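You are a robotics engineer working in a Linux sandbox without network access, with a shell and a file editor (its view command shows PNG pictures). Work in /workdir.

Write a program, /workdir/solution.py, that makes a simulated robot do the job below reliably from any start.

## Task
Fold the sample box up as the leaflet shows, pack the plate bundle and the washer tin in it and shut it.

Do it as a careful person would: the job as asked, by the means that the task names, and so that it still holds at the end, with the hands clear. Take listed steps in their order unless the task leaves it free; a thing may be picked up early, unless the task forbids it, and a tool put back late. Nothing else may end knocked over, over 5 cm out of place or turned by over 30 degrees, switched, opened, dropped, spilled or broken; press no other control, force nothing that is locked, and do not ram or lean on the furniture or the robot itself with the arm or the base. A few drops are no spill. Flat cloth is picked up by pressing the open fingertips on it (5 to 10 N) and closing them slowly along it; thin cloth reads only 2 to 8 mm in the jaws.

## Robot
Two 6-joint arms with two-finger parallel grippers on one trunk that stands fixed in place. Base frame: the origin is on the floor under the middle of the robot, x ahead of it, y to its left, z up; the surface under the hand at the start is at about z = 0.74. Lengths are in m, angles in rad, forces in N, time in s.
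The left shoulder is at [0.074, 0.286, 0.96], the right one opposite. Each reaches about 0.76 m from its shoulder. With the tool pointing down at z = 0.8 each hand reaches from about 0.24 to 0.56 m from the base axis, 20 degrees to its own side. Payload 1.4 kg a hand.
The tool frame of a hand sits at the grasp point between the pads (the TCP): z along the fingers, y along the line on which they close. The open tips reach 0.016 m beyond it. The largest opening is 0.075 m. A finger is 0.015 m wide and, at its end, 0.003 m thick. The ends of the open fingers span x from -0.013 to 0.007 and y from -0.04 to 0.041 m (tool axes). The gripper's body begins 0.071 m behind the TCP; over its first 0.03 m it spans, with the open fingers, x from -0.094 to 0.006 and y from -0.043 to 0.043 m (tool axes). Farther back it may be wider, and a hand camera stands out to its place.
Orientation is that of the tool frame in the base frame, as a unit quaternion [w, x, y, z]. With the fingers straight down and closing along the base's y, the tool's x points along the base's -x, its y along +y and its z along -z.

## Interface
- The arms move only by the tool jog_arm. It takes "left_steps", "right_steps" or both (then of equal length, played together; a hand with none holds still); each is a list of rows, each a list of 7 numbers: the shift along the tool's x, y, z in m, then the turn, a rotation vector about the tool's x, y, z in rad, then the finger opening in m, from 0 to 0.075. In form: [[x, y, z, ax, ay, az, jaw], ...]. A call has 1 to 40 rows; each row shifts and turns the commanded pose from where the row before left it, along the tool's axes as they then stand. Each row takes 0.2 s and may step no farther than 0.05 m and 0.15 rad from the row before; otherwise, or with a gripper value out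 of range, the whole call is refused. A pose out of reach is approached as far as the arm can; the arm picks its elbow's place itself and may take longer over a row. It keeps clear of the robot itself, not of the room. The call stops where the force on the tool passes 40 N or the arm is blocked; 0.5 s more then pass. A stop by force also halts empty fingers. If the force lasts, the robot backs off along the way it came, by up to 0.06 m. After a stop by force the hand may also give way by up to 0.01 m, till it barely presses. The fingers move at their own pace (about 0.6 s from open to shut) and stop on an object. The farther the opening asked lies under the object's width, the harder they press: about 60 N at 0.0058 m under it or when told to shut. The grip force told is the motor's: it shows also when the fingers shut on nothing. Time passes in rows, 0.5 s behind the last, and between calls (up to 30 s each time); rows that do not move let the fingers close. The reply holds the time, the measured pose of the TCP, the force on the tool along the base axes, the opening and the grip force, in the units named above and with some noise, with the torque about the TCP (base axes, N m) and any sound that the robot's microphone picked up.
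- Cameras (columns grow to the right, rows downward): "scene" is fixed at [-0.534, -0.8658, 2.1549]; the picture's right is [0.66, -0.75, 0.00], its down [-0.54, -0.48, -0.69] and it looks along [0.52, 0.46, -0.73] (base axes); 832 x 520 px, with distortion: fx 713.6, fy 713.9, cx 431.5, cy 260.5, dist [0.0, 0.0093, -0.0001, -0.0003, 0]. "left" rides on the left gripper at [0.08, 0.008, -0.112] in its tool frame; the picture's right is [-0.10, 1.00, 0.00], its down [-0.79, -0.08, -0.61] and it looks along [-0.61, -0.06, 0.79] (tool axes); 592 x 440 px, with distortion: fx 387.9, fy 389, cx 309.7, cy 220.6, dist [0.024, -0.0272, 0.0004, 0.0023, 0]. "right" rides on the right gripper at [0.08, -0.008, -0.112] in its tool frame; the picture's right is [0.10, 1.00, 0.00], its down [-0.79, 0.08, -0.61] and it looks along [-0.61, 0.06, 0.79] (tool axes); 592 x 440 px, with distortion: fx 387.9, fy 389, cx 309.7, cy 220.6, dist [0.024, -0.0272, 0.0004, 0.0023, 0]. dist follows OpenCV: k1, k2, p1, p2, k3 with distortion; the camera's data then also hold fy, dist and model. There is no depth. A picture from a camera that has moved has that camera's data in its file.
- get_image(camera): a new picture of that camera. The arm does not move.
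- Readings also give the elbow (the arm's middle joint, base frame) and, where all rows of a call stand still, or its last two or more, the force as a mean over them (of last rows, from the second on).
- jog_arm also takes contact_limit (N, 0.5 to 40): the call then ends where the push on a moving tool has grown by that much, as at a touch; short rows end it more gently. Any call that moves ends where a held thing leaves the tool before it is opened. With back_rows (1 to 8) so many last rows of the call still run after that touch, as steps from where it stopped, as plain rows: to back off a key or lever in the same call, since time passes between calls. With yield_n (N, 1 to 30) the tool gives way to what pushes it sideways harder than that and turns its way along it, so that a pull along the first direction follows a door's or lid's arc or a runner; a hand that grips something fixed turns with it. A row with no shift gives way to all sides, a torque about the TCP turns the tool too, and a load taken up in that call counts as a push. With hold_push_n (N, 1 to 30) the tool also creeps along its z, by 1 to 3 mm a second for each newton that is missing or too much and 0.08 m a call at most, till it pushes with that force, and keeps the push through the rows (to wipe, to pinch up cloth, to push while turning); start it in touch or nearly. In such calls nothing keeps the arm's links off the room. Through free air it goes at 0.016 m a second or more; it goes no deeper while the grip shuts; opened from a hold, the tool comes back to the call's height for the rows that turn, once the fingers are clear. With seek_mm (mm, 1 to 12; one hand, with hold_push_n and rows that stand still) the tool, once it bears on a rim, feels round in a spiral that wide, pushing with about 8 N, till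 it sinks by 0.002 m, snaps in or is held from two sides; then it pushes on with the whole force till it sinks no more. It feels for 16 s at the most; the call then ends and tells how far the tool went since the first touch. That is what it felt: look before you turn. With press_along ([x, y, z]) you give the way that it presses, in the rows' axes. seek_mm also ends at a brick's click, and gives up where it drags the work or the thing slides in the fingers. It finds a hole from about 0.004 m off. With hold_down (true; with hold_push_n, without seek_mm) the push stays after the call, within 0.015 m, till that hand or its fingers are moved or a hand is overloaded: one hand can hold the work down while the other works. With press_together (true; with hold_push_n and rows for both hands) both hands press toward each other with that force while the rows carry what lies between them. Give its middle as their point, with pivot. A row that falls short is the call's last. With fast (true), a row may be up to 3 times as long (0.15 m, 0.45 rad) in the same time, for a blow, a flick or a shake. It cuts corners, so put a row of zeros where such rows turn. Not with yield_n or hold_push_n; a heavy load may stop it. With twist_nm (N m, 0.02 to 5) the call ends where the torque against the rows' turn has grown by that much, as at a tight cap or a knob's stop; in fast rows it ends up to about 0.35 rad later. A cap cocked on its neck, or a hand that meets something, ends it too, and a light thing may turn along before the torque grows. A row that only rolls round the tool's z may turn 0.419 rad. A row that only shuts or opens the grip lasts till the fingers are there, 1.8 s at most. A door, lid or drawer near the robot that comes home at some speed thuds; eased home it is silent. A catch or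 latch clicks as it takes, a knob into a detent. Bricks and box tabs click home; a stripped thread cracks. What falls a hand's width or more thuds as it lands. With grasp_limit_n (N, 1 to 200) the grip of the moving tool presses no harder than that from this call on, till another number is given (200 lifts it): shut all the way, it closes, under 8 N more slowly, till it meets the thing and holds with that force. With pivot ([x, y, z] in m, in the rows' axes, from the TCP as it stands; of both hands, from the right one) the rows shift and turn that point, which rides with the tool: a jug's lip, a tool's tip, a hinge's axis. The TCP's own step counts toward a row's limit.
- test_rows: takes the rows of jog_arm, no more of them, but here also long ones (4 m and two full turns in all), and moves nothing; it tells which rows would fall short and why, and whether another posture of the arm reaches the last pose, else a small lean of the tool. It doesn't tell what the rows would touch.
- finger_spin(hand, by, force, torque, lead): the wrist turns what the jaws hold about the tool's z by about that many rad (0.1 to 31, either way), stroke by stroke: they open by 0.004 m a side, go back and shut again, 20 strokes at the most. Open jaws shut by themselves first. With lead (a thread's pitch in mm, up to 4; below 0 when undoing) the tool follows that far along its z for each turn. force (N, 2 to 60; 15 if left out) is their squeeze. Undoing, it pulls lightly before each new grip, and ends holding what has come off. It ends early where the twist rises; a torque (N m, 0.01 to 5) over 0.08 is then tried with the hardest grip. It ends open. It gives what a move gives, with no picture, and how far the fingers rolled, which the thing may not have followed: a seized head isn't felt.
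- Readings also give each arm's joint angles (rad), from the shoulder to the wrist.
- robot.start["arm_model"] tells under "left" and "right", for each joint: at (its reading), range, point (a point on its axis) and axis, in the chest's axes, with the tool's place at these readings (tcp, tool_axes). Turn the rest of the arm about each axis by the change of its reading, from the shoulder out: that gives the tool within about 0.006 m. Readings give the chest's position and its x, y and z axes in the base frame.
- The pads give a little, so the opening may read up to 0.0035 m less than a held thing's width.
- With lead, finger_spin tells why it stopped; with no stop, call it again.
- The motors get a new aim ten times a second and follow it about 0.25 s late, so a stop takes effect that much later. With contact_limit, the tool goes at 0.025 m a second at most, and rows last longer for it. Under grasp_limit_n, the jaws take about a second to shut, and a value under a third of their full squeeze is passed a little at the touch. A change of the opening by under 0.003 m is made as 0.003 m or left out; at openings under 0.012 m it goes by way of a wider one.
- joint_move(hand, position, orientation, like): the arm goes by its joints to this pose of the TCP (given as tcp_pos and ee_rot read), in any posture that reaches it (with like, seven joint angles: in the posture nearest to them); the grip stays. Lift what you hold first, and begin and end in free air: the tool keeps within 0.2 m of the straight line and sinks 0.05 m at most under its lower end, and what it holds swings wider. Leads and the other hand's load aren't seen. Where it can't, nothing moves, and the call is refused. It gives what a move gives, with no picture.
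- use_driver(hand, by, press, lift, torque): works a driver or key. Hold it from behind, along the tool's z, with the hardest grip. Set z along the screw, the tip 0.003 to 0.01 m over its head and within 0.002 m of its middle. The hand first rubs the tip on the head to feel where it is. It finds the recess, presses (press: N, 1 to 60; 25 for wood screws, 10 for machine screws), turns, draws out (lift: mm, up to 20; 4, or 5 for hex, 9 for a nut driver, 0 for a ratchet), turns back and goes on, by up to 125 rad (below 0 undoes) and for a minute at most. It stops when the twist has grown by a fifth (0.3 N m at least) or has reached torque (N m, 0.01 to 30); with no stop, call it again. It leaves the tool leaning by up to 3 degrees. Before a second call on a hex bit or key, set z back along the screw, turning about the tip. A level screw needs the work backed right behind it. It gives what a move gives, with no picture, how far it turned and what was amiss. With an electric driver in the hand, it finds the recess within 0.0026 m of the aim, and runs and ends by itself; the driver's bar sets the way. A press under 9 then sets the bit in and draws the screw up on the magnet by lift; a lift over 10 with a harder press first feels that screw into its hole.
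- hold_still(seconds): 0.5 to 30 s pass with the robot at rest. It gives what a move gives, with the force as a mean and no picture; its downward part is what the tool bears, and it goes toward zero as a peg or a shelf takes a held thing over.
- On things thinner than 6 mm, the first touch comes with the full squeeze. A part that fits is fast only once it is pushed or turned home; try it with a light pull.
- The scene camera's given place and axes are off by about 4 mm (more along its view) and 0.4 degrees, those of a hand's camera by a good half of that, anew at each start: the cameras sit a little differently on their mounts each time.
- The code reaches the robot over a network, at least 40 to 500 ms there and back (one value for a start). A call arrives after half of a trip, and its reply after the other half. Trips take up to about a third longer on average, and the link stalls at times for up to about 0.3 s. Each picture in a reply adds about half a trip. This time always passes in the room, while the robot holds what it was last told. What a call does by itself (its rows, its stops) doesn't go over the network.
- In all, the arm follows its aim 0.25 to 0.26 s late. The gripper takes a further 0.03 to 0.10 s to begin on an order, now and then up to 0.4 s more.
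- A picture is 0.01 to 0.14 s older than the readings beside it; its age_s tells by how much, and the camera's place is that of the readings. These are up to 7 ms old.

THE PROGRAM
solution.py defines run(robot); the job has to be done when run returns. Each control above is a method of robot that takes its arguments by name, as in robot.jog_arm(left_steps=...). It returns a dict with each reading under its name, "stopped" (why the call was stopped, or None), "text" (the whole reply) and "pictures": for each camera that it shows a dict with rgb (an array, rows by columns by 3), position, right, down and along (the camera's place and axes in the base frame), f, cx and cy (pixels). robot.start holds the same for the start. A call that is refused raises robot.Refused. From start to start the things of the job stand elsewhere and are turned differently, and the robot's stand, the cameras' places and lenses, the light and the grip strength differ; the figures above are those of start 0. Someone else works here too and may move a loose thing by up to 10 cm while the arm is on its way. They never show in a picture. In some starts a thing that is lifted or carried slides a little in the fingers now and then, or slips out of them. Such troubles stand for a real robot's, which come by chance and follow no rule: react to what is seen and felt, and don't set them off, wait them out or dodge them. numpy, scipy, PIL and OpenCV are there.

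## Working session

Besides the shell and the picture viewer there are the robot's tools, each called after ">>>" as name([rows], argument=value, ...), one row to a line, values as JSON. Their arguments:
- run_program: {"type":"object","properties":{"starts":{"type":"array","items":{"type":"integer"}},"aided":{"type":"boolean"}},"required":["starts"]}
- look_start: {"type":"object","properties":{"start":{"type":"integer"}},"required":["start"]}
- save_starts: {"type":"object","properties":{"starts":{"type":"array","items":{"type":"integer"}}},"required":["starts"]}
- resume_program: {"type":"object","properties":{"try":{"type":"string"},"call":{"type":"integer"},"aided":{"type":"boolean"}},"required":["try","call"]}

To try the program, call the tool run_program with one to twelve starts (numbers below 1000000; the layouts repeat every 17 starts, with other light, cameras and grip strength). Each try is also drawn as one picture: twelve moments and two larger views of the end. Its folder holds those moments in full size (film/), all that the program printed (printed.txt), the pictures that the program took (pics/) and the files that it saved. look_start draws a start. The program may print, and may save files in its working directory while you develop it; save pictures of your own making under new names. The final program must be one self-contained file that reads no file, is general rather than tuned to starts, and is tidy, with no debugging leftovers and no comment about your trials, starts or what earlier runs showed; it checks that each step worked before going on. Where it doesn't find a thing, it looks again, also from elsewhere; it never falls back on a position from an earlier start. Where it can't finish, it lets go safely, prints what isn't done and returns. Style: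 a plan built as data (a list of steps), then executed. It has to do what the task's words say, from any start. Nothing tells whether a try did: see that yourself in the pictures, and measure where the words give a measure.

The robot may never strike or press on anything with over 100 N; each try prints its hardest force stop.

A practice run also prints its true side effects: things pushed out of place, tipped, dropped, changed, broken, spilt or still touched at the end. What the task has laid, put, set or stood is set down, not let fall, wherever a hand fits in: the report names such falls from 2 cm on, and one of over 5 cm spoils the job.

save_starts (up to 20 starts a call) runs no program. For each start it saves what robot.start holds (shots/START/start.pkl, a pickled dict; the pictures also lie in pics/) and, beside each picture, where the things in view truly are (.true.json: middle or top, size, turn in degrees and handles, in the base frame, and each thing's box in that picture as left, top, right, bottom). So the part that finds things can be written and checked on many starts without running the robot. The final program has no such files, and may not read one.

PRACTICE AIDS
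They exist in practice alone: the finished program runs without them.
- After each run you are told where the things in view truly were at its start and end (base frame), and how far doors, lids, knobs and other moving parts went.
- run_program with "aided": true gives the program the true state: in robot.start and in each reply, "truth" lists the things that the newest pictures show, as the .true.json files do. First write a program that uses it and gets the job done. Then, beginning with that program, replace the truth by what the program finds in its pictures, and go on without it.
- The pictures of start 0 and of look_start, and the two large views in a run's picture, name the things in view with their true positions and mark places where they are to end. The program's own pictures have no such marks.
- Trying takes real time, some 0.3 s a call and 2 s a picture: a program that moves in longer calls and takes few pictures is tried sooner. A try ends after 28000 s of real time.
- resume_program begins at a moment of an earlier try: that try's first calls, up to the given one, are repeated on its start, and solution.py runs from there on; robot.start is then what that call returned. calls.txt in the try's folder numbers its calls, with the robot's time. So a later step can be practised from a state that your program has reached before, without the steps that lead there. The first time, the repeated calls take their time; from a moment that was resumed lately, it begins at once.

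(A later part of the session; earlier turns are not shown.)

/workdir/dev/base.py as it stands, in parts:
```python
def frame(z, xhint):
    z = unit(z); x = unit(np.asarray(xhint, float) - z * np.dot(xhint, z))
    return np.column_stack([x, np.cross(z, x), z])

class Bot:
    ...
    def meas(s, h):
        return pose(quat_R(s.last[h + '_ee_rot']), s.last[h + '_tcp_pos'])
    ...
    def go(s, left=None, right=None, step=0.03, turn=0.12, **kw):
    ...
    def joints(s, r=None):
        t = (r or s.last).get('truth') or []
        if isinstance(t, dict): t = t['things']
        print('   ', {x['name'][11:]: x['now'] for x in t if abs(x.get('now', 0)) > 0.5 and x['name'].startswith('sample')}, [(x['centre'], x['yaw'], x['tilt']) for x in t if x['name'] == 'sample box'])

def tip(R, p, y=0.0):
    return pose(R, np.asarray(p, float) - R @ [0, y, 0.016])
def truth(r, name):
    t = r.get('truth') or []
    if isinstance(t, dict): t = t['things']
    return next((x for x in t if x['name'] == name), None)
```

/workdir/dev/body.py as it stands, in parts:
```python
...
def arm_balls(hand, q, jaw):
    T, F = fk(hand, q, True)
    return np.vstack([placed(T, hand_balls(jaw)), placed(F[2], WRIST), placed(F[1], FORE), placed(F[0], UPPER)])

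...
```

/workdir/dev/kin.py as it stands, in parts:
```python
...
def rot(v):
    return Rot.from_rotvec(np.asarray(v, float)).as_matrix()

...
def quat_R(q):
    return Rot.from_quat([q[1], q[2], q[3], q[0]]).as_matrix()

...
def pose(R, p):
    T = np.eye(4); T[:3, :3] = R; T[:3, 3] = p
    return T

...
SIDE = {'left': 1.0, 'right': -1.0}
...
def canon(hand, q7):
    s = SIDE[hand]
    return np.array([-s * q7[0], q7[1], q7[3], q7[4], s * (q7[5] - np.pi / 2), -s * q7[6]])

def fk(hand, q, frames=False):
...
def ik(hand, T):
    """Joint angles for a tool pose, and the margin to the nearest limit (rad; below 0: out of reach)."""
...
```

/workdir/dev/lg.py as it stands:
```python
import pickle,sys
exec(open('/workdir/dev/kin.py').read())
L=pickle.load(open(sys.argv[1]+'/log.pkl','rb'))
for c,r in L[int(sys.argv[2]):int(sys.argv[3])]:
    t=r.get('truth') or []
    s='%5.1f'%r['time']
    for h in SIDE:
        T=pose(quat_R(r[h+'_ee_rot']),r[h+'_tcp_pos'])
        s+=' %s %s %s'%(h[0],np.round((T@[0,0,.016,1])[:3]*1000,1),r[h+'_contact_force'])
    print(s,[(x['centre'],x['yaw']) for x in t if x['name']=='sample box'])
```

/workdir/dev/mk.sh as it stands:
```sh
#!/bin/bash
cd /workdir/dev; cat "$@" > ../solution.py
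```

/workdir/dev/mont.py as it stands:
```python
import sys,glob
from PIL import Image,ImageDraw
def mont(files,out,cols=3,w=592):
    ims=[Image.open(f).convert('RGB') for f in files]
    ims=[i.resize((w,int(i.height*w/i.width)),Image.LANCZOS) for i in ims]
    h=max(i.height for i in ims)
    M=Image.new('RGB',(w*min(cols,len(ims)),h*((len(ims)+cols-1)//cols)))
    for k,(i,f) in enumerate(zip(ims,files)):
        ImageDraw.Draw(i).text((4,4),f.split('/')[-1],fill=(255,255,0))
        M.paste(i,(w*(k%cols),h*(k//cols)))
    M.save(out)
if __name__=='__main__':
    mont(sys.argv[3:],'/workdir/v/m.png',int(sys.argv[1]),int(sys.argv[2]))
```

View /workdir/v/m.png

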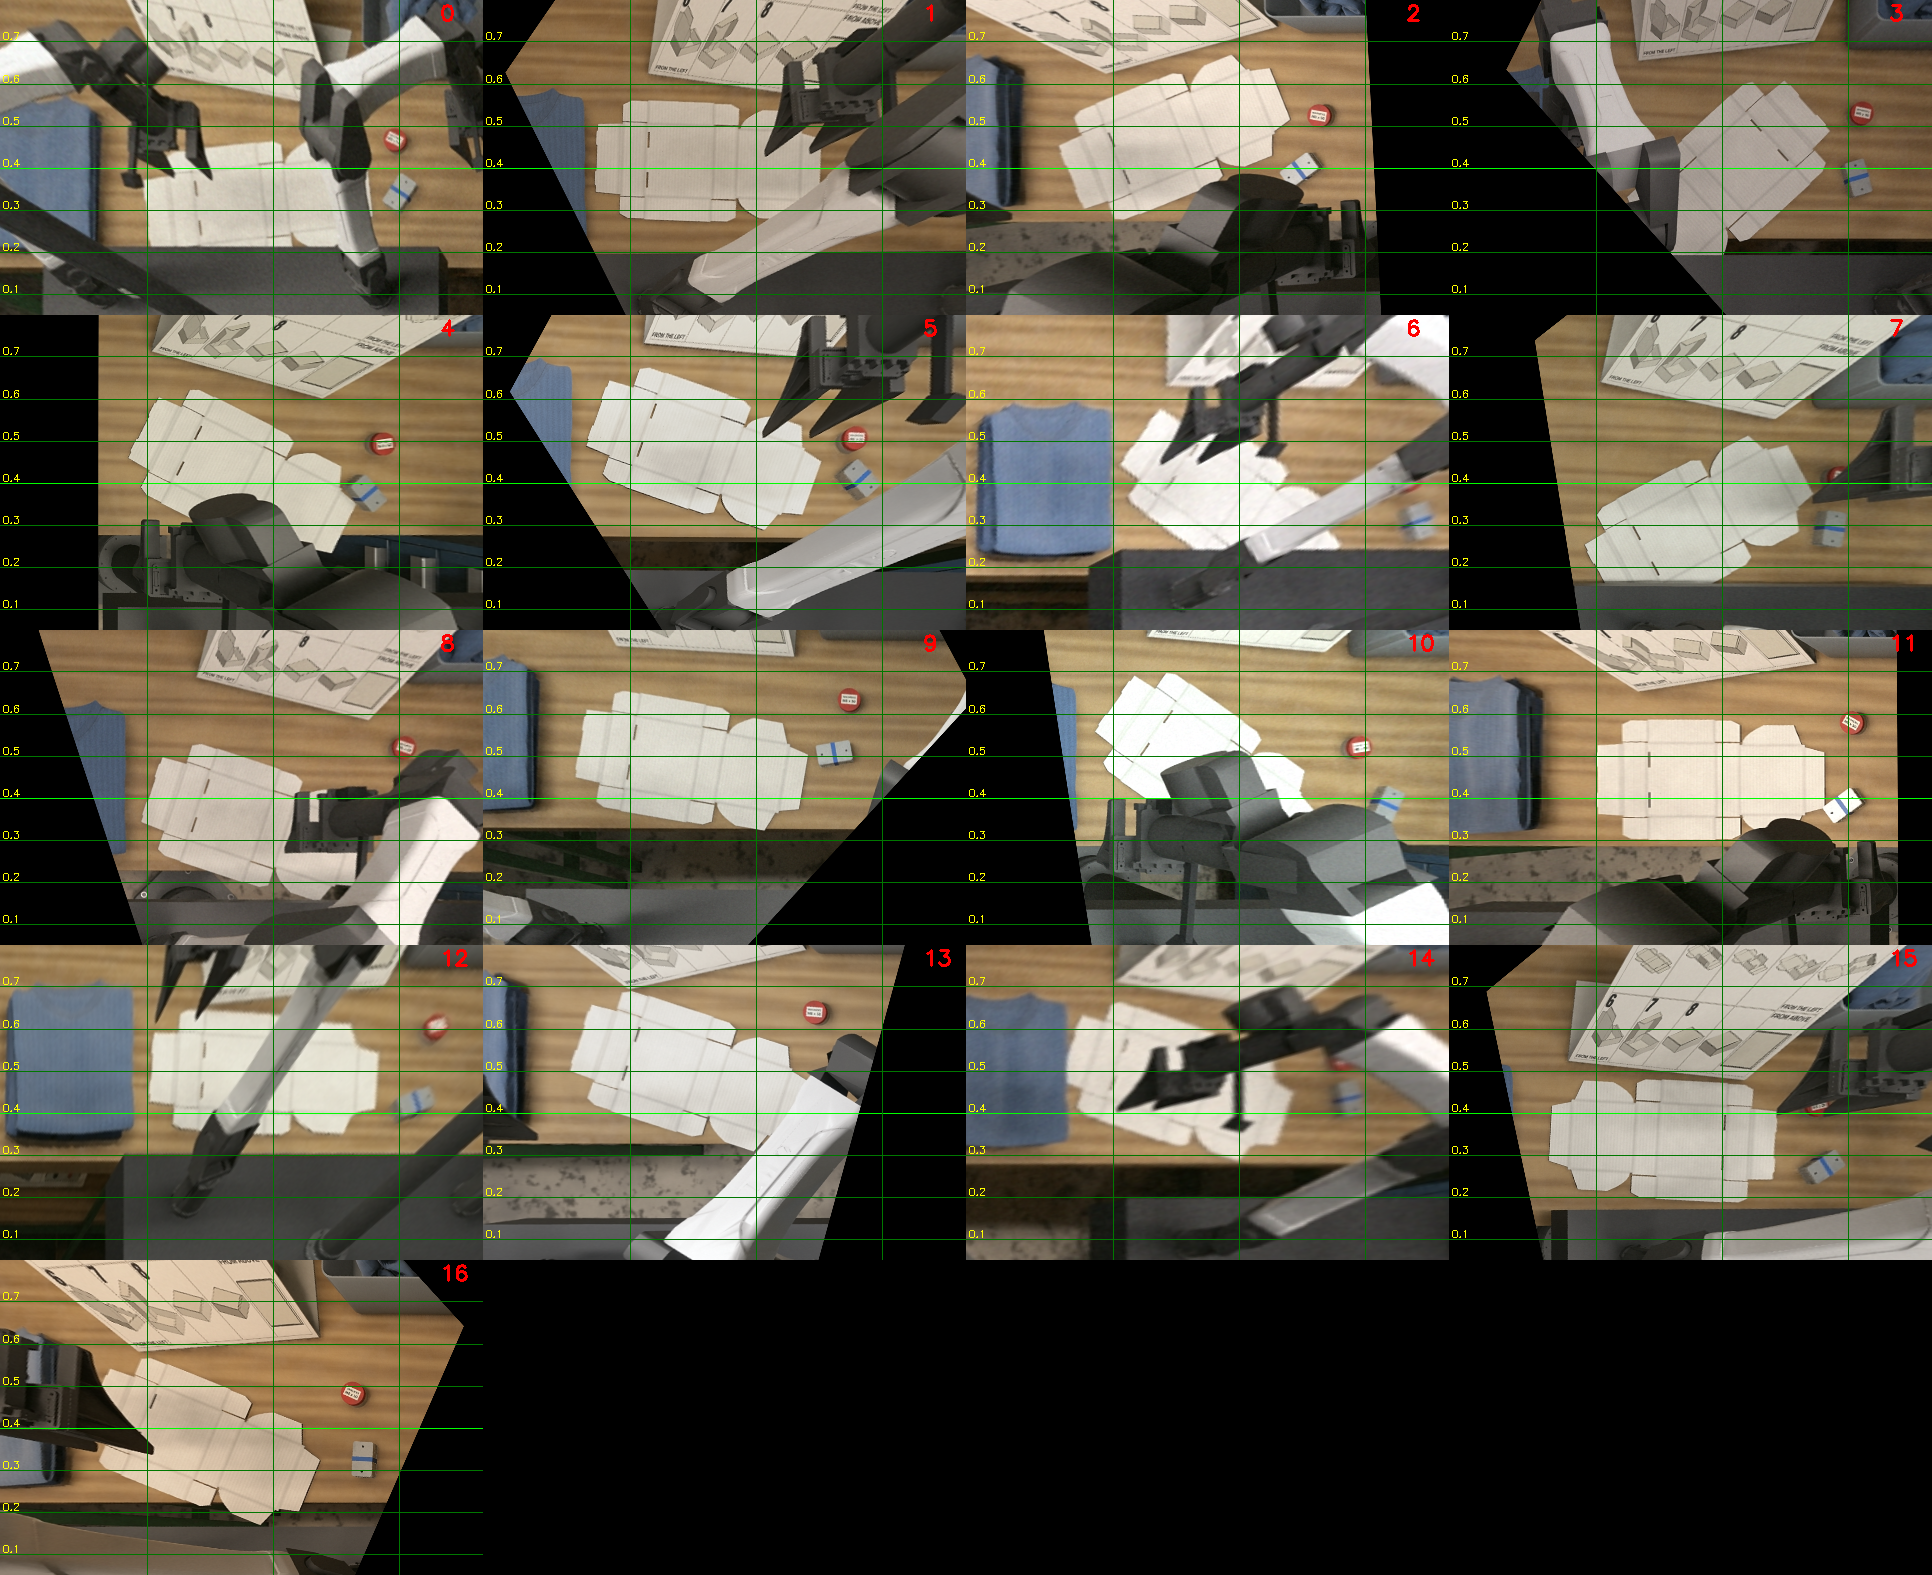

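```bash
cd /workdir/dev; cat >> base.py <<'E'
def boxT(r):
    x = truth(r, 'sample box')
    return pose(rot(Z * np.radians(x['yaw'])), [x['centre'][0], x['centre'][1], 0.74])
def at(T, x, y, z):
    return (T @ [x / 1000, y / 1000, z / 1000, 1])[:3]
E
cat > e6.py <<'E'
def run(robot):
    b = Bot(robot); b.quiet = True
    B = boxT(robot.start)
    RL = frame([0.0, -0.1, -1], -X + 0.3 * Y)
    p = at(B, 0, 60, 0)
    b.go(left=[(tip(RL, p + [0, 0.1, 0.15]), 0.075), (tip(RL, p + 0.02 * Z), 0.075), (tip(RL, p - 0.02 * Z), 0.075, 4)])
    b.go(left=[(tip(RL, p + [-0.06, -0.02, -0.02]), 0.075)], step=0.01); b.joints()
    b.go(left=[(tip(RL, p + [-0.06, -0.02, 0.1]), 0.075)])
    B = boxT(b.last)
    RL = frame([-0.2, -0.35, -1], -0.3 * X + Y)
    p = at(B, 0, 0, 0)
    b.go(left=[(tip(RL, p + 0.1 * Z), 0.0), (tip(RL, p + 0.02 * Z), 0.0), (tip(RL, p - 0.035 * Z), 0.0, 4)])
    B = boxT(b.last); b.quiet = False
    RR = frame([0.6, 0.6, -1], -Y - 0.5 * X)
    b.go(right=[(tip(RR, at(B, 150, 150, 120)), 0.0), (tip(RR, at(B, 170, 50, 40)), 0.0), (tip(RR, at(B, 170, 50, -25)), 0.0), (tip(RR, at(B, 135, 50, -25)), 0.0)])
    def arc(a, r=42, off=6):
        t = np.radians(a)
        return (tip(RR, at(B, 86.5 + r * np.cos(t) + off * np.sin(t), 50, r * np.sin(t) - off * np.cos(t))), 0.0)
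    for a in (-10, 0, 10, 20, 30, 10, -10, 30, 45, 60, 30, 0, -10, 45, 70, 90, 60, 30, 0, 60, 90, 110, 130, 100, 60, 30, 0):
        b.quiet = True
        r = b.go(right=[arc(a)], step=0.008)
        x = truth(r, 'sample box right side'); y = truth(r, 'sample box')
        print(a, x and x['now'], y and (y['centre'], y['yaw'], y['tilt']), r['right_contact_force'], np.round((b.meas('right') - b.cmd['right'])[:3, 3] * 1000, 1))
        if a in (90, 130): robot.get_image(camera='scene')
    robot.hold_still(seconds=20); b.joints(robot.get_image(camera='scene'))
E
./mk.sh kin.py body.py base.py e6.py
```

```text
(no output)
```

>>> run_program(starts=[9], aided=true)

```text
start 9: the program ran to its end; ended at 80 s after 37 calls; force stops 0; side effects: sample box is still touched; sample box right side is still touched; picture: runs/009_start9/film.png
truly, at the start (base frame, m): sample box middle [0.492, 0.219, 0.741], turned 170.0 degrees; plate bundle middle [0.5, -0.188, 0.748], turned -80.0 degrees; sample box inside top [0.492, 0.217, 0.743], turned 170.0 degrees; washer tin middle [0.625, -0.223, 0.748], turned -94.0 degrees; sample box right front ear middle [0.398, 0.344, 0.741], turned to -0.0 degrees (shut 90.0, open 0.0); folded work shirt middle [0.54, 0.646, 0.769], turned -89.0 degrees; folded work shirt middle [0.557, 0.651, 0.749], turned -91.0 degrees; sample box inner wall middle [0.521, 0.387, 0.741], turned to 0.0 degrees (shut 90.0, open 0.0); sample box wall top middle [0.516, 0.357, 0.741], turned to -0.0 degrees (shut 90.0, open 0.0); sample box front wall middle [0.511, 0.327, 0.741], turned to -0.0 degrees (shut 90.0, open 0.0); sample box right side middle [0.38, 0.238, 0.741], turned to -0.0 degrees (shut 90.0, open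 0.0); sample box left front ear middle [0.623, 0.306, 0.741], turned to -0.0 degrees (shut 90.0, open 0.0)
truly, at the end (base frame, m): sample box middle [0.478, 0.211, 0.741], turned 171.0 degrees; plate bundle middle [0.5, -0.188, 0.748], turned -80.0 degrees; sample box inside top [0.478, 0.209, 0.743], turned 171.0 degrees; washer tin middle [0.625, -0.223, 0.748], turned -94.0 degrees; sample box right back ear middle [0.348, 0.123, 0.742], turned to 0.2 degrees (shut 90.0, open 0.0); sample box right side middle [0.365, 0.229, 0.741], turned to -0.0 degrees (shut 90.0, open 0.0); sample box front wall middle [0.496, 0.318, 0.742], turned to 0.0 degrees (shut 90.0, open 0.0); sample box left side middle [0.591, 0.192, 0.742], turned to 0.1 degrees (shut 90.0, open 0.0); sample box back wall middle [0.461, 0.103, 0.741], turned to 0.0 degrees (shut 90.0, open 0.0); sample box wall top middle [0.5, 0.349, 0.742], turned to 0.0 degrees (shut 90.0, open 0.0); sample box left front ear middle [0.608, 0.299, 0.742], turned to -0.0 degrees (shut 90.0, open 0.0); sample box right front ear middle [0.383, 0.335, 0.742], turned to 0.0 degrees (shut 90.0, open 0.0); sample box left back ear middle [0.573, 0.086, 0.742], turned to 0.1 degrees (shut 90.0, open 0.0); sample box right lid wing middle [0.342, 0.013, 0.742], turned to 0.0 degrees (shut 90.0, open 0.0); sample box inner wall middle [0.505, 0.379, 0.742], turned to 0.0 degrees (shut 90.0, open 0.0); sample box lid middle [0.444, 0.0, 0.741], turned to -0.0 degrees (shut 90.0, open 0.0)
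truly, parts that move: sample box right front ear turns from 90 (shut) to 0 (open) degrees: -0 at the start, -0 to -0 on the way, 0 at the end; sample box inner wall turns from 90 (shut) to 0 (open) degrees: 0 at the start, 0 to 0 on the way, 0 at the end; sample box wall top turns from 90 (shut) to 0 (open) degrees: -0 at the start, -0 to -0 on the way, 0 at the end; sample box front wall turns from 90 (shut) to 0 (open) degrees: -0 at the start, -0 to -0 on the way, 0 at the end; sample box right side turns from 90 (shut) to 0 (open) degrees: -0 at the start, -0 to 0.2 on the way, -0 at the end; sample box left front ear turns from 90 (shut) to 0 (open) degrees: -0 at the start, -0 to -0 on the way, -0 at the end; sample box back wall turns from 90 (shut) to 0 (open) degrees: 0 at the start, 0 to 0 on the way, 0 at the end; sample box left back ear turns from 90 (shut) to 0 (open) degrees: 0 at the start, 0 to 0.1 on the way, 0.1 at the end
    {} [([0.482, 0.212, 0.741], 171.0, 0)]
20 r tip 326.0 184.2 714.4 err -10.8 1.4 -0.6 F -3.3 -3.3 2.2 w 0.0 
-10 0.1 ([0.478, 0.211, 0.741], 171.0, 0) [-1.4, 2.5, -1.9] [-17.5   2.5 -10.7]
0 0.1 ([0.478, 0.211, 0.741], 171.0, 0) [-2.3, 1.5, -0.9] [-15.8  -0.2 -12.2]
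10 0.1 ([0.478, 0.211, 0.741], 171.0, 0) [-1.6, 1.0, -2.0] [-15.3  -1.6 -12.2]
20 0.1 ([0.478, 0.211, 0.741], 171.0, 0) [-0.9, 0.7, -1.3] [-16.   -3.  -14.8]
30 0.1 ([0.478, 0.211, 0.741], 171.0, 0) [-1.5, 2.0, -3.8] [-17.9  -4.2 -17.6]
10 0.1 ([0.478, 0.211, 0.741], 171.0, 0) [-2.2, -1.5, 1.4] [-15.6  -4.4  -4.7]
-10 0.1 ([0.478, 0.211, 0.741], 171.0, 0) [-4.8, -2.8, 4.5] [-17.4   0.3   6.2]
30 0.1 ([0.478, 0.211, 0.741], 171.0, 0) [-1.8, 0.9, -2.4] [-17.8  -1.2 -17.5]
45 0.1 ([0.478, 0.211, 0.741], 171.0, 0) [-2.1, -0.5, -2.3] [-21.4  -3.  -19.2]
60 0.2 ([0.478, 0.21, 0.741], 171.0, 0) [0.1, -0.4, -0.4] [-15.9  -6.1 -18. ]
30 0.2 ([0.478, 0.21, 0.741], 171.0, 0) [-0.8, -1.3, 0.2] [0.1 2.9 4.3]
0 -0.0 ([0.478, 0.21, 0.741], 171.0, 0) [-2.6, -4.7, 4.1] [ 3.5  2.8 16.6]
-10 -0.0 ([0.478, 0.21, 0.741], 171.0, 0) [-1.5, -2.4, 5.6] [ 2.9  4.8 23.7]
45 0.0 ([0.478, 0.21, 0.741], 171.0, 0) [-0.6, -1.5, -0.3] [-1.2 -2.9 -8.3]
70 0.0 ([0.478, 0.21, 0.741], 171.0, 0) [0.1, 0.6, -0.9] [-2.8 -1.6 -6.3]
90 0.0 ([0.478, 0.21, 0.741], 171.0, 0) [-0.7, -0.1, 0.1] [-1.4 -1.  -2.6]
60 0.0 ([0.478, 0.21, 0.741], 171.0, 0) [2.2, 1.9, 0.3] [-2.7 -2.  -3.5]
30 0.0 ([0.478, 0.21, 0.741], 171.0, 0) [-0.2, 0.5, 0.4] [0.5 0.9 4.3]
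0 -0.0 ([0.478, 0.21, 0.741], 171.0, 0) [-0.8, -2.0, 3.4] [ 2.8  1.8 17. ]
60 0.0 ([0.478, 0.21, 0.741], 171.0, 0) [0.1, 1.3, -0.6] [-4.  -1.4 -6.8]
90 0.0 ([0.478, 0.21, 0.741], 171.0, 0) [-0.4, 0.1, -0.8] [-3.6 -1.5 -5. ]
110 0.0 ([0.478, 0.21, 0.741], 171.0, 0) [-0.5, -0.7, -0.3] [-1.  -0.9  2.8]
130 0.0 ([0.478, 0.21, 0.741], 171.0, 0) [-1.1, -1.4, 0.7] [-1.2 -0.3  1. ]
100 0.0 ([0.478, 0.21, 0.741], 171.0, 0) [0.3, 0.4, -1.8] [-1.   1.2 -4.8]
60 0.0 ([0.478, 0.21, 0.741], 171.0, 0) [0.5, 1.2, -1.2] [-0.3 -0.6 -6. ]
30 0.0 ([0.478, 0.21, 0.741], 171.0, 0) [-0.4, -0.2, 2.0] [-0.2  1.5  4.5]
0 -0.0 ([0.478, 0.21, 0.741], 171.0, 0) [-1.5, -2.6, 5.0] [ 2.1  2.9 16.9]
    {} [([0.478, 0.211, 0.741], 171.0, 0)]
```

```bash
cd /workdir; python3 dev/lg.py runs/009_start9 0 5
```

```text
  5.1 l [484.3 160.6 745.7] [-0.8, -0.1, 8.6] r [ 347.9 -502.   937.3] [-0.7, -0.6, 0.4] [([0.492, 0.219, 0.741], 170.0)]
  7.3 l [468.5 149.  744.5] [4.1, 1.1, 6.6] r [ 347.9 -502.1  937.3] [-0.3, 0.0, -0.2] [([0.482, 0.212, 0.741], 171.0)]
  9.0 l [421.6 143.1 838.4] [0.0, 0.5, -0.9] r [ 347.9 -502.   937.3] [0.0, 0.6, -0.3] [([0.478, 0.211, 0.741], 171.0)]
 13.0 l [480.9 209.  742.1] [-0.5, 1.2, 11.8] r [ 347.9 -502.1  937.3] [-0.2, -0.3, -1.0] [([0.478, 0.211, 0.741], 171.0)]
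 19.9 l [480.8 209.3 741.9] [-1.4, 0.6, 11.3] r [326.  184.2 714.4] [-3.3, -3.3, 2.2] [([0.478, 0.211, 0.741], 171.0)]
```

```bash
cd /workdir; cat >> dev/kin.py <<'E'

def jacobian(hand, q, p):
    T, F = fk(hand, q, True)
    axes = [Z, F[0][:3, 1], F[1][:3, 1], F[2][:3, 1], F[3][:3, 2], F[3][:3, 0]]
    pts = [np.array([0.06, 0.3 * SIDE[hand], 0.96])] + [f[:3, 3] for f in F] + [F[3][:3, 3]]
    return np.array([np.r_[np.cross(a, p - o), a] for a, o in zip(axes, pts)]).T
E
cat > dev/fitk.py <<'E'
import pickle,sys,glob
exec(open('/workdir/dev/kin.py').read())
np.set_printoptions(precision=3,suppress=True,linewidth=200)
D=[];Tq=[]
for f in sys.argv[1:]:
  for c,r in pickle.load(open(f+'/log.pkl','rb')):
    if 'out of reach' in r['text']: break
    for h in SIDE:
        T=pose(quat_R(r[h+'_ee_rot']),r[h+'_tcp_pos']);q=canon(h,r[h+'_joint angles'])
        tau=-jacobian(h,q,T[:3,3]).T@np.r_[r[h+'_contact_force'],r[h+'_torque']]
        D.append(ik(h,c[h])[0]-q);Tq.append(tau)
D=np.array(D);Tq=np.array(Tq)
for j in range(6):
    k=D[:,j]@Tq[:,j]/(D[:,j]@D[:,j]); print(j,'k',k,'res',np.std(Tq[:,j]-k*D[:,j]),'range',D[:,j].min(),D[:,j].max(), np.corrcoef(D[:,j],Tq[:,j])[0,1])
free=np.abs(Tq).max(1)<0.7
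print(np.abs(D[free]).mean(0),np.percentile(np.abs(D[free]),90,axis=0))
E
python3 dev/fitk.py runs/008_start12 runs/009_start9;python3 dev/fitk.py runs/009_start9
```

```text
0 k 60.246000881923074 res 0.3312124293534049 range -0.028168185616227248 0.005022633047566005 0.7646499747003755
1 k 67.6754852907005 res 0.5964533022969134 range -0.023440685474229173 0.08628122280597428 0.9713592586313784
2 k 66.4653164775802 res 0.4978387181410014 range -0.016997892701185346 0.03590707427300699 0.8880448150221396
3 k 11.388682374702453 res 0.21803861685270579 range -0.09301001181370283 0.05860339904018341 0.8678145163843527
4 k 7.784856259698576 res 0.1424455206973071 range -0.08227192263825502 0.03420495383377564 0.7207723284473624
5 k 10.462379953376486 res 0.04983132321238972 range -0.03699065699773362 0.017016981388426444 0.9023209891790798
[0.003 0.009 0.006 0.01  0.009 0.004] [0.008 0.016 0.013 0.02  0.021 0.008]
0 k 54.94883980029351 res 0.2811717563650149 range -0.02093116969532316 0.004012369749346739 0.7646102123066906
1 k 73.51439651649105 res 0.5106704318589824 range -0.023440685474229173 0.06645559208761176 0.9792844400840867
2 k 57.251071793342405 res 0.420975963127518 range -0.016997892701185346 0.03590707427300699 0.9224285804950305
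3 k 10.952460081653877 res 0.19693229754132535 range -0.09088091603985404 0.05860339904018341 0.9230795872277545
4 k 9.352784694591024 res 0.1237615545954191 range -0.08227192263825502 0.015936170833877134 0.8327279080128397
5 k 11.154663836203891 res 0.03750132204810842 range -0.03699065699773362 0.017016981388426444 0.9571405998532286
[0.004 0.007 0.007 0.009 0.01  0.004] [0.01  0.016 0.014 0.02  0.034 0.008]
```

```bash
cd /workdir/dev; cat >> kin.py <<'E'

STIFF = np.array([80., 80., 80., 10., 10., 10.])

def loaded(hand, T, force, y=0.0):
    """The command that keeps the soft arm at T while its fingertip exerts this force."""
    q = ik(hand, T)[0]
    J = jacobian(hand, q, (T @ [0, y, 0.016, 1])[:3])
    return fk(hand, q + J[:3].T @ np.asarray(force, float) / STIFF)
E
python3 - <<'E'
s=open('e6.py').read()
s=s.replace("""(tip(RL, p + 0.02 * Z), 0.075), (tip(RL, p - 0.02 * Z), 0.075, 4)])""","""(tip(RL, p + 0.02 * Z), 0.075), (loaded('left', tip(RL, p + 0.004 * Z), -8 * Z), 0.075, 4)])""")
s=s.replace("""    b.go(left=[(tip(RL, p + [-0.06, -0.02, -0.02]), 0.075)], step=0.01); b.joints()
    b.go(left=[(tip(RL, p + [-0.06, -0.02, 0.1]), 0.075)])""","""    b.go(left=[(loaded('left', tip(RL, p + 0.004 * Z), [-4.5, -1.5, -8]), 0.075, 3), (loaded('left', tip(RL, p + [-0.06, -0.02, 0.004]), [-4.5, -1.5, -8]), 0.075)], step=0.01); b.joints()
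    b.go(left=[(b.meas('left'), 0.075, 3), (tip(RL, p + [-0.06, -0.02, 0.1]), 0.075)]); b.joints()""")
s=s.replace("(tip(RL, p - 0.035 * Z), 0.0, 4)","(loaded('left', tip(RL, p), -15 * Z), 0.0, 4)")
s=s.replace("(-10, 0, 10, 20, 30, 10, -10, 30, 45, 60, 30, 0, -10, 45, 70, 90, 60, 30, 0, 60, 90, 110, 130, 100, 60, 30, 0)","(-10, 10, 30, 10, -10, 30, 60, 30, -10, 45, 70, 90, 60, 30, 0, 60, 90, 110, 130, 150, 100, 60, 30, 0)")
open('e6.py','w').write(s)
E
./mk.sh kin.py body.py base.py e6.py
```

```text
(no output)
```

>>> run_program(starts=[9], aided=true)

```text
start 9: the program ran to its end; ended at 79 s after 34 calls; force stops 0; side effects: sample box is still touched; sample box right side is still touched; picture: runs/010_start9/film.png
truly, at the start (base frame, m): sample box middle [0.492, 0.219, 0.741], turned 170.0 degrees; plate bundle middle [0.5, -0.188, 0.748], turned -80.0 degrees; sample box inside top [0.492, 0.217, 0.743], turned 170.0 degrees; washer tin middle [0.625, -0.223, 0.748], turned -94.0 degrees; sample box right front ear middle [0.398, 0.344, 0.741], turned to -0.0 degrees (shut 90.0, open 0.0); folded work shirt middle [0.54, 0.646, 0.769], turned -89.0 degrees; folded work shirt middle [0.557, 0.651, 0.749], turned -91.0 degrees; sample box inner wall middle [0.521, 0.387, 0.741], turned to 0.0 degrees (shut 90.0, open 0.0); sample box wall top middle [0.516, 0.357, 0.741], turned to -0.0 degrees (shut 90.0, open 0.0); sample box front wall middle [0.511, 0.327, 0.741], turned to -0.0 degrees (shut 90.0, open 0.0); sample box right side middle [0.38, 0.238, 0.741], turned to -0.0 degrees (shut 90.0, open 0.0); sample box left front ear middle [0.623, 0.306, 0.741], turned to -0.0 degrees (shut 90.0, open 0.0)
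truly, at the end (base frame, m): sample box middle [0.438, 0.203, 0.741], turned 172.0 degrees; plate bundle middle [0.5, -0.188, 0.748], turned -80.0 degrees; sample box inside top [0.438, 0.201, 0.743], turned 172.0 degrees; washer tin middle [0.625, -0.223, 0.748], turned -94.0 degrees; sample box right back ear middle [0.31, 0.113, 0.742], turned to 0.2 degrees (shut 90.0, open 0.0); sample box right side middle [0.326, 0.219, 0.741], turned to -0.1 degrees (shut 90.0, open 0.0); sample box front wall middle [0.454, 0.311, 0.742], turned to -0.0 degrees (shut 90.0, open 0.0); sample box left side middle [0.551, 0.186, 0.742], turned to 0.2 degrees (shut 90.0, open 0.0); sample box back wall middle [0.423, 0.095, 0.741], turned to 0.0 degrees (shut 90.0, open 0.0); sample box wall top middle [0.459, 0.341, 0.742], turned to -0.0 degrees (shut 90.0, open 0.0); sample box left front ear middle [0.567, 0.293, 0.742], turned to -0.0 degrees (shut 90.0, open 0.0); sample box right front ear middle [0.341, 0.326, 0.742], turned to 0.1 degrees (shut 90.0, open 0.0); sample box left back ear middle [0.536, 0.08, 0.742], turned to 0.2 degrees (shut 90.0, open 0.0); sample box right lid wing middle [0.305, 0.003, 0.742], turned to 0.0 degrees (shut 90.0, open 0.0); sample box inner wall middle [0.463, 0.372, 0.742], turned to -0.0 degrees (shut 90.0, open 0.0); sample box lid middle [0.408, -0.008, 0.742], turned to -0.0 degrees (shut 90.0, open 0.0)
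truly, parts that move: sample box right front ear turns from 90 (shut) to 0 (open) degrees: -0 at the start, -0 to 0.1 on the way, 0.1 at the end; sample box inner wall turns from 90 (shut) to 0 (open) degrees: 0 at the start, 0 to 0 on the way, -0 at the end; sample box wall top turns from 90 (shut) to 0 (open) degrees: -0 at the start, -0 to -0 on the way, -0 at the end; sample box front wall turns from 90 (shut) to 0 (open) degrees: -0 at the start, -0 to -0 on the way, -0 at the end; sample box right side turns from 90 (shut) to 0 (open) degrees: -0 at the start, -0.2 to 5.7 on the way, -0.1 at the end; sample box left front ear turns from 90 (shut) to 0 (open) degrees: -0 at the start, -0 to -0 on the way, -0 at the end; sample box back wall turns from 90 (shut) to 0 (open) degrees: 0 at the start, 0 to 0 on the way, 0 at the end; sample box right back ear turns from 90 (shut) to 0 (open) degrees: 0 at the start, 0 to 0.2 on the way, 0.2 at the end
    {} [([0.439, 0.203, 0.741], 172.0, 0)]
    {} [([0.438, 0.203, 0.741], 172.0, 0)]
21 r tip 294.1 173.2 715.1 err -3.3 0.9 0.1 F -0.3 -0.8 0.5 w 0.0 
-10 2.7 ([0.438, 0.203, 0.741], 172.0, 0) [-0.3, 0.9, -1.7] [-10.5   1.9  -7.8]
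10 4.6 ([0.438, 0.203, 0.741], 172.0, 0) [-1.2, 0.4, -1.4] [-9.8 -0.9 -8.3]
30 4.5 ([0.438, 0.203, 0.741], 172.0, 0) [-1.4, 1.6, -2.8] [-13.3  -2.2 -12.1]
10 0.3 ([0.438, 0.203, 0.741], 172.0, 0) [-0.9, -1.1, 1.0] [-10.8  -2.8  -3. ]
-10 -0.0 ([0.438, 0.203, 0.741], 172.0, 0) [-1.7, -1.9, 1.2] [-11.4   2.1   0.9]
30 5.7 ([0.438, 0.203, 0.741], 172.0, 0) [-1.9, -1.1, -1.0] [-13.   -0.5 -12.2]
60 1.5 ([0.438, 0.203, 0.741], 172.0, 0) [-2.3, 1.1, -0.4] [-24.2  -0.9 -19.8]
30 1.1 ([0.438, 0.203, 0.741], 172.0, 0) [-0.4, 0.2, 1.1] [-0.3  3.7  4. ]
-10 -0.2 ([0.438, 0.203, 0.741], 172.0, 0) [-4.2, -5.5, 8.6] [ 1.5  3.  23.1]
45 0.0 ([0.438, 0.203, 0.741], 172.0, 0) [0.0, -1.1, -0.1] [-2.1 -3.3 -5.9]
70 0.0 ([0.438, 0.203, 0.741], 172.0, 0) [-0.6, 0.3, -1.0] [-2.4 -2.2 -7.1]
90 0.0 ([0.438, 0.203, 0.741], 172.0, 0) [-0.7, -1.7, 0.8] [-2.  -1.3 -4.7]
60 0.0 ([0.438, 0.203, 0.741], 172.0, 0) [0.4, 0.5, 0.1] [-1.7 -0.2 -2.8]
30 0.0 ([0.438, 0.203, 0.741], 172.0, 0) [0.6, 1.0, 1.3] [0.7 0.1 2.3]
0 -0.1 ([0.438, 0.203, 0.741], 172.0, 0) [-1.5, -4.2, 5.2] [ 2.9  1.6 16.7]
60 0.0 ([0.438, 0.203, 0.741], 172.0, 0) [-0.4, 0.0, -0.7] [-3.3 -1.5 -4.7]
90 0.0 ([0.438, 0.203, 0.741], 172.0, 0) [-1.3, -0.7, 0.0] [-3.6 -1.7 -4.2]
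110 0.0 ([0.438, 0.203, 0.741], 172.0, 0) [-0.8, -0.8, 0.2] [-0.3  1.   3.7]
130 0.0 ([0.438, 0.203, 0.741], 172.0, 0) [-1.3, -1.8, 0.9] [-1.8 -1.8  1. ]
150 0.0 ([0.438, 0.203, 0.741], 172.0, 0) [-0.3, -0.7, 0.1] [-3.9 -1.6  0.7]
100 0.0 ([0.438, 0.203, 0.741], 172.0, 0) [0.8, 1.6, 0.4] [ 0.1  0.9 -3.3]
60 0.0 ([0.438, 0.203, 0.741], 172.0, 0) [0.5, 0.5, -0.2] [-0.5 -2.1 -2.9]
30 0.0 ([0.438, 0.203, 0.741], 172.0, 0) [0.6, 0.3, 0.1] [0.7 1.4 2.5]
0 -0.1 ([0.438, 0.203, 0.741], 172.0, 0) [-2.1, -2.5, 4.8] [ 1.6  2.3 16.7]
    {} [([0.438, 0.203, 0.741], 172.0, 0)]
```

```bash
cd /workdir; python3 dev/lg.py runs/010_start9 4 13 | cut -c45-; ls runs/010_start9/film; python3 dev/mont.py 2 832 $(ls runs/010_start9/film/*.png | sed -n '4,5p')
```

```text
0] r [294.1 173.2 715.1] [-0.3, -0.8, 0.5] [([0.438, 0.203, 0.741], 172.0)]
0] r [294.6 173.1 718.8] [-0.3, 0.9, -1.7] [([0.438, 0.203, 0.741], 172.0)]
] r [293.2 170.5 732.9] [-1.2, 0.4, -1.4] [([0.438, 0.203, 0.741], 172.0)]
] r [292.6 168.7 743.3] [-1.4, 1.6, -2.8] [([0.438, 0.203, 0.741], 172.0)]
] r [292.1 168.5 738. ] [-0.9, -1.1, 1.0] [([0.438, 0.203, 0.741], 172.0)]
] r [293.5 173.4 727.5] [-1.7, -1.9, 1.2] [([0.438, 0.203, 0.741], 172.0)]
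] r [292.8 170.5 743.3] [-1.9, -1.1, -1.0] [([0.438, 0.203, 0.741], 172.0)]
] r [294.1 168.3 753. ] [-2.3, 1.1, -0.4] [([0.438, 0.203, 0.741], 172.0)]
 r [306.1 174.8 759.8] [-0.4, 0.2, 1.1] [([0.438, 0.203, 0.741], 172.0)]
00_0s.png
01_5s.png
02_21s.png
03_26s.png
04_32s.png
05_38s.png
06_45s.png
07_47s.png
08_49s.png
09_56s.png
10_78s.png
11_79s.png
```

View /workdir/v/m.png

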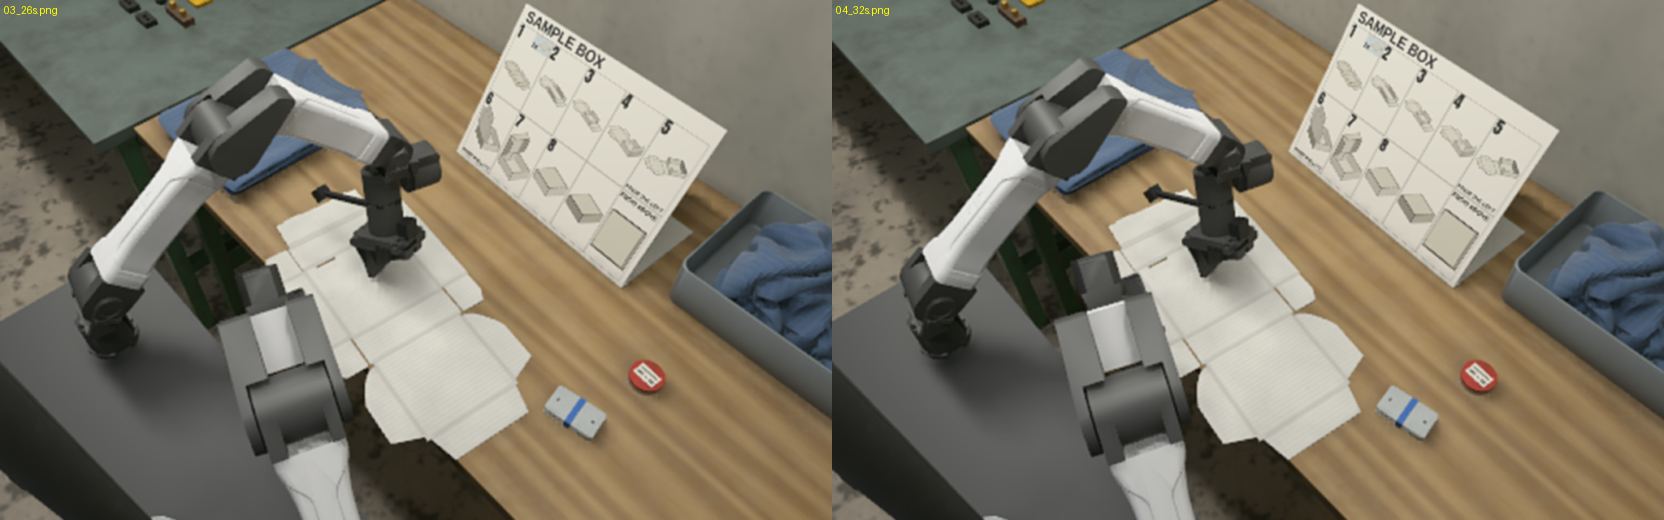

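```bash
cd /workdir/dev; cat >> body.py <<'E'

def shelf_gap(B):
    d = np.maximum(np.abs(B[:-4, :3] - [0.0, 0, 0.865]) - [0.16, 0.45, 0.028], 0)
    return (np.linalg.norm(d, axis=1) - B[:-4, 3]).min()
E
cat > e6.py <<'E'
def run(robot):
    b = Bot(robot); b.quiet = True
    B = boxT(robot.start)
    RL = frame([0.0, -0.1, -1], -X + 0.3 * Y)
    p = at(B, 0, 60, 0); d = np.array([-0.072, -0.02, 0.004])
    b.go(left=[(tip(RL, p + [0, 0.1, 0.15]), 0.075), (tip(RL, p + 0.02 * Z), 0.075), (loaded('left', tip(RL, p + 0.004 * Z), -8 * Z), 0.075, 4)])
    b.go(left=[(loaded('left', tip(RL, p + 0.004 * Z), [-4.5, -1.5, -8]), 0.075, 3), (loaded('left', tip(RL, p + d), [-4.5, -1.5, -8]), 0.075)], step=0.01); b.joints()
    b.go(left=[(b.meas('left'), 0.075, 3), (tip(RL, p + d + 0.1 * Z), 0.075)]); b.joints()
    B = boxT(b.last)
    RL = frame([-0.2, -0.35, -1], -0.3 * X + Y)
    p = at(B, -20, 0, 0)
    b.go(left=[(tip(RL, p + 0.1 * Z), 0.0), (tip(RL, p + 0.02 * Z), 0.0), (loaded('left', tip(RL, p), -15 * Z), 0.0, 4)])
    B = boxT(b.last); b.quiet = False
    RR = frame([1.0, 0.7, -1], -Y); J = 0.03; yy = J / 2
    print(shelf_gap(arm_balls('right', ik('right', tip(RR, at(B, 150, 50, -15), yy))[0], J)), shelf_gap(arm_balls('right', ik('right', tip(RR, at(B, 125, 50, -15), yy))[0], J)))
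    b.go(right=[(tip(RR, at(B, 120, 150, 120), yy), J), (tip(RR, at(B, 148, 50, 30), yy), J), (tip(RR, at(B, 155, 50, -12), yy), J), (tip(RR, at(B, 125, 50, -20), yy), J)])
    robot.get_image(camera='right')
    def arc(a, r=35, off=3):
        t = np.radians(a)
        return (tip(RR, at(B, 86.5 + r * np.cos(t) + off * np.sin(t), 50, r * np.sin(t) - off * np.cos(t)), yy), J)
    for a in (-10, 10, 30, 50, 10, -10):
        b.quiet = True
        r = b.go(right=[arc(a)], step=0.008)
        x = truth(r, 'sample box right side'); y = truth(r, 'sample box')
        print(a, x and x['now'], y and (y['centre'], y['yaw'], y['tilt']), r['right_contact_force'], np.round((b.meas('right') - b.cmd['right'])[:3, 3] * 1000, 1))
        if a in (50,): robot.get_image(camera='right')
E
./mk.sh kin.py body.py base.py e6.py;cd ..; python3 - <<'E'
exec(open('solution.py').read())
B=pose(rot(Z*np.radians(172)),[0.426,0.2,0.74])
for z in ([1,.7,-1],[.9,.9,-1],[.8,1.2,-1]):
  RR = frame(z, -Y); J = 0.03; yy = J / 2
  print(RR[:,1],[ (round(shelf_gap(arm_balls('right', ik('right', tip(RR, at(B, *p), yy))[0], J)),3),round(ik('right', tip(RR, at(B, *p), yy))[1],2)) for p in((120,150,120),(148,50,30),(155,50,-12),(125,50,-20))])
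E
```

```text
[-0.70710678  0.         -0.70710678] [(np.float64(0.025), np.float64(0.85)), (np.float64(-0.023), np.float64(0.98)), (np.float64(-0.034), np.float64(0.97)), (np.float64(-0.029), np.float64(1.02))]
[-7.43294146e-01 -2.77555756e-17 -6.68964732e-01] [(np.float64(0.025), np.float64(0.75)), (np.float64(-0.017), np.float64(1.13)), (np.float64(-0.034), np.float64(1.06)), (np.float64(-0.016), np.float64(1.03))]
[-7.80868809e-01  2.77555756e-17 -6.24695048e-01] [(np.float64(0.025), np.float64(0.64)), (np.float64(-0.007), np.float64(0.95)), (np.float64(-0.027), np.float64(0.83)), (np.float64(-0.012), np.float64(0.82))]
```

```bash
cd /workdir/dev; cat > e6.py <<'E'
def run(robot):
    b = Bot(robot); b.quiet = True
    B = boxT(robot.start)
    RL = frame([0.0, -0.1, -1], -X + 0.3 * Y)
    p = at(B, 0, 60, 0); d = np.array([-0.065, -0.02, 0.004])
    b.go(left=[(tip(RL, p + [0, 0.1, 0.15]), 0.075), (tip(RL, p + 0.02 * Z), 0.075), (loaded('left', tip(RL, p + 0.004 * Z), -8 * Z), 0.075, 4)])
    b.go(left=[(loaded('left', tip(RL, p + 0.004 * Z), [-4.5, -1.5, -8]), 0.075, 3), (loaded('left', tip(RL, p + d), [-4.5, -1.5, -8]), 0.075)], step=0.01); b.joints()
    b.go(left=[(b.meas('left'), 0.075, 3), (tip(RL, p + d + 0.1 * Z), 0.075)]); b.joints()
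    B = boxT(b.last)
    RL = frame([-0.1, -0.6, -1], -0.3 * X + Y)
    p = at(B, -30, 190, 0)
    b.go(left=[(tip(RL, p + 0.1 * Z), 0.0), (tip(RL, p + 0.02 * Z), 0.0), (loaded('left', tip(RL, p), -15 * Z), 0.0, 4)])
    B = boxT(b.last); b.quiet = False
    RR = frame([0.4, 1.3, -1], X); J = 0.0; yy = J / 2
    b.go(right=[(tip(RR, at(B, 80, 330, 120), yy), J), (tip(RR, at(B, 118, 310, 0), yy), J), (tip(RR, at(B, 118, 290, -25), yy), J), (tip(RR, at(B, 115, 245, -30), yy), J)])
    robot.get_image(camera='right')
    def arc(a, r=32, off=8):
        t = np.radians(a)
        return (tip(RR, at(B, 82 + r * np.cos(t) + off * np.sin(t), 245, r * np.sin(t) - off * np.cos(t)), yy), J)
    for a in (-20, 0, 20, 40, 0, -20, 20, 50, 80, 50, 20, 0, 50, 90, 120, 90, 50, 20, 60, 100, 130, 160, 120, 90, 60, 30):
        b.quiet = True
        r = b.go(right=[arc(a)], step=0.008)
        x = truth(r, 'sample box right lid wing'); y = truth(r, 'sample box lid')
        print(a, x and x['now'], y and (y['centre'], y['now']), r['right_contact_force'], np.round((b.meas('right') - b.cmd['right'])[:3, 3] * 1000, 1))
        if a in (80, 160): robot.get_image(camera='right')
    robot.hold_still(seconds=20); b.joints(robot.get_image(camera='scene'))
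E
./mk.sh kin.py body.py base.py e6.py;cd ..; python3 - <<'E'
exec(open('solution.py').read())
B=pose(rot(Z*np.radians(172)),[0.433,0.2,0.74])
RR = frame([0.4, 1.3, -1], X); J = 0.0; yy = J / 2
print(RR[:,1],[ (round(shelf_gap(arm_balls('right', ik('right', tip(RR, at(B, *p), yy))[0], J)),3),round(ik('right', tip(RR, at(B, *p), yy))[1],2)) for p in((80,330,120),(118,310,0),(118,290,-25),(115,245,-30),(60,245,20))])
E
```

```text
[-1.38777878e-17 -6.09710761e-01 -7.92623989e-01] [(np.float64(0.025), np.float64(-0.39)), (np.float64(-0.036), np.float64(-0.18)), (np.float64(-0.036), np.float64(-0.2)), (np.float64(-0.036), np.float64(-0.04)), (np.float64(0.017), np.float64(-0.13))]
```

>>> run_program(starts=[9], aided=true)

```text
start 9: the program ran to its end; ended at 20 s after 5 calls; force stops 0; side effects: sample box lid is still touched; picture: runs/011_start9/film.png
truly, at the start (base frame, m): sample box middle [0.492, 0.219, 0.741], turned 170.0 degrees; plate bundle middle [0.5, -0.188, 0.748], turned -80.0 degrees; sample box inside top [0.492, 0.217, 0.743], turned 170.0 degrees; washer tin middle [0.625, -0.223, 0.748], turned -94.0 degrees; sample box right front ear middle [0.398, 0.344, 0.741], turned to -0.0 degrees (shut 90.0, open 0.0); folded work shirt middle [0.54, 0.646, 0.769], turned -89.0 degrees; folded work shirt middle [0.557, 0.651, 0.749], turned -91.0 degrees; sample box inner wall middle [0.521, 0.387, 0.741], turned to 0.0 degrees (shut 90.0, open 0.0); sample box wall top middle [0.516, 0.357, 0.741], turned to -0.0 degrees (shut 90.0, open 0.0); sample box front wall middle [0.511, 0.327, 0.741], turned to -0.0 degrees (shut 90.0, open 0.0); sample box right side middle [0.38, 0.238, 0.741], turned to -0.0 degrees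 (shut 90.0, open 0.0); sample box left front ear middle [0.623, 0.306, 0.741], turned to -0.0 degrees (shut 90.0, open 0.0)
truly, at the end (base frame, m): sample box middle [0.437, 0.203, 0.742], turned 171.0 degrees; plate bundle middle [0.5, -0.188, 0.748], turned -80.0 degrees; sample box inside top [0.436, 0.201, 0.743], turned 171.0 degrees; washer tin middle [0.625, -0.223, 0.748], turned -94.0 degrees; sample box lid middle [0.405, -0.008, 0.741], turned to 0.2 degrees (shut 90.0, open 0.0); sample box back wall middle [0.42, 0.095, 0.742], turned to -0.2 degrees (shut 90.0, open 0.0); sample box left lid wing middle [0.506, -0.026, 0.742], turned to 0.1 degrees (shut 90.0, open 0.0); sample box left back ear middle [0.533, 0.08, 0.742], turned to 0.2 degrees (shut 90.0, open 0.0); sample box right lid wing middle [0.302, 0.004, 0.741], turned to 0.0 degrees (shut 90.0, open 0.0); sample box lid flap middle [0.39, -0.106, 0.741], turned to 0.0 degrees (shut 90.0, open 0.0); sample box right back ear middle [0.308, 0.114, 0.742], turned to 0.2 degrees (shut 90.0, open 0.0); sample box left side middle [0.549, 0.186, 0.742], turned to 0.2 degrees (shut 90.0, open 0.0); sample box right side middle [0.324, 0.22, 0.742], turned to 0.1 degrees (shut 90.0, open 0.0); sample box front wall middle [0.453, 0.311, 0.742], turned to 0.0 degrees (shut 90.0, open 0.0); sample box right front ear middle [0.34, 0.326, 0.742], turned to -0.0 degrees (shut 90.0, open 0.0); sample box wall top middle [0.457, 0.342, 0.742], turned to 0.0 degrees (shut 90.0, open 0.0)
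truly, parts that move: sample box right front ear turns from 90 (shut) to 0 (open) degrees: -0 at the start, -0 to -0 on the way, -0 at the end; sample box inner wall turns from 90 (shut) to 0 (open) degrees: 0 at the start, 0 to 0 on the way, 0 at the end; sample box wall top turns from 90 (shut) to 0 (open) degrees: -0 at the start, -0 to -0 on the way, 0 at the end; sample box front wall turns from 90 (shut) to 0 (open) degrees: -0 at the start, -0 to -0 on the way, 0 at the end; sample box right side turns from 90 (shut) to 0 (open) degrees: -0 at the start, -0 to 0.1 on the way, 0.1 at the end; sample box left front ear turns from 90 (shut) to 0 (open) degrees: -0 at the start, -0 to -0 on the way, 0 at the end; sample box back wall turns from 90 (shut) to 0 (open) degrees: 0 at the start, -0.2 to 0 on the way, -0.2 at the end; sample box right back ear turns from 90 (shut) to 0 (open) degrees: 0 at the start, 0 to 0.2 on the way, 0.2 at the end
    {} [([0.437, 0.203, 0.741], 171.0, 0)]
    {} [([0.437, 0.203, 0.741], 171.0, 0)]
!! right hand out of reach, approached as far as the arm can: row 23 (row 23: joint 6 at its end (1 is at the shoulder); short by 0.011 m and 0.105 rad)
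```

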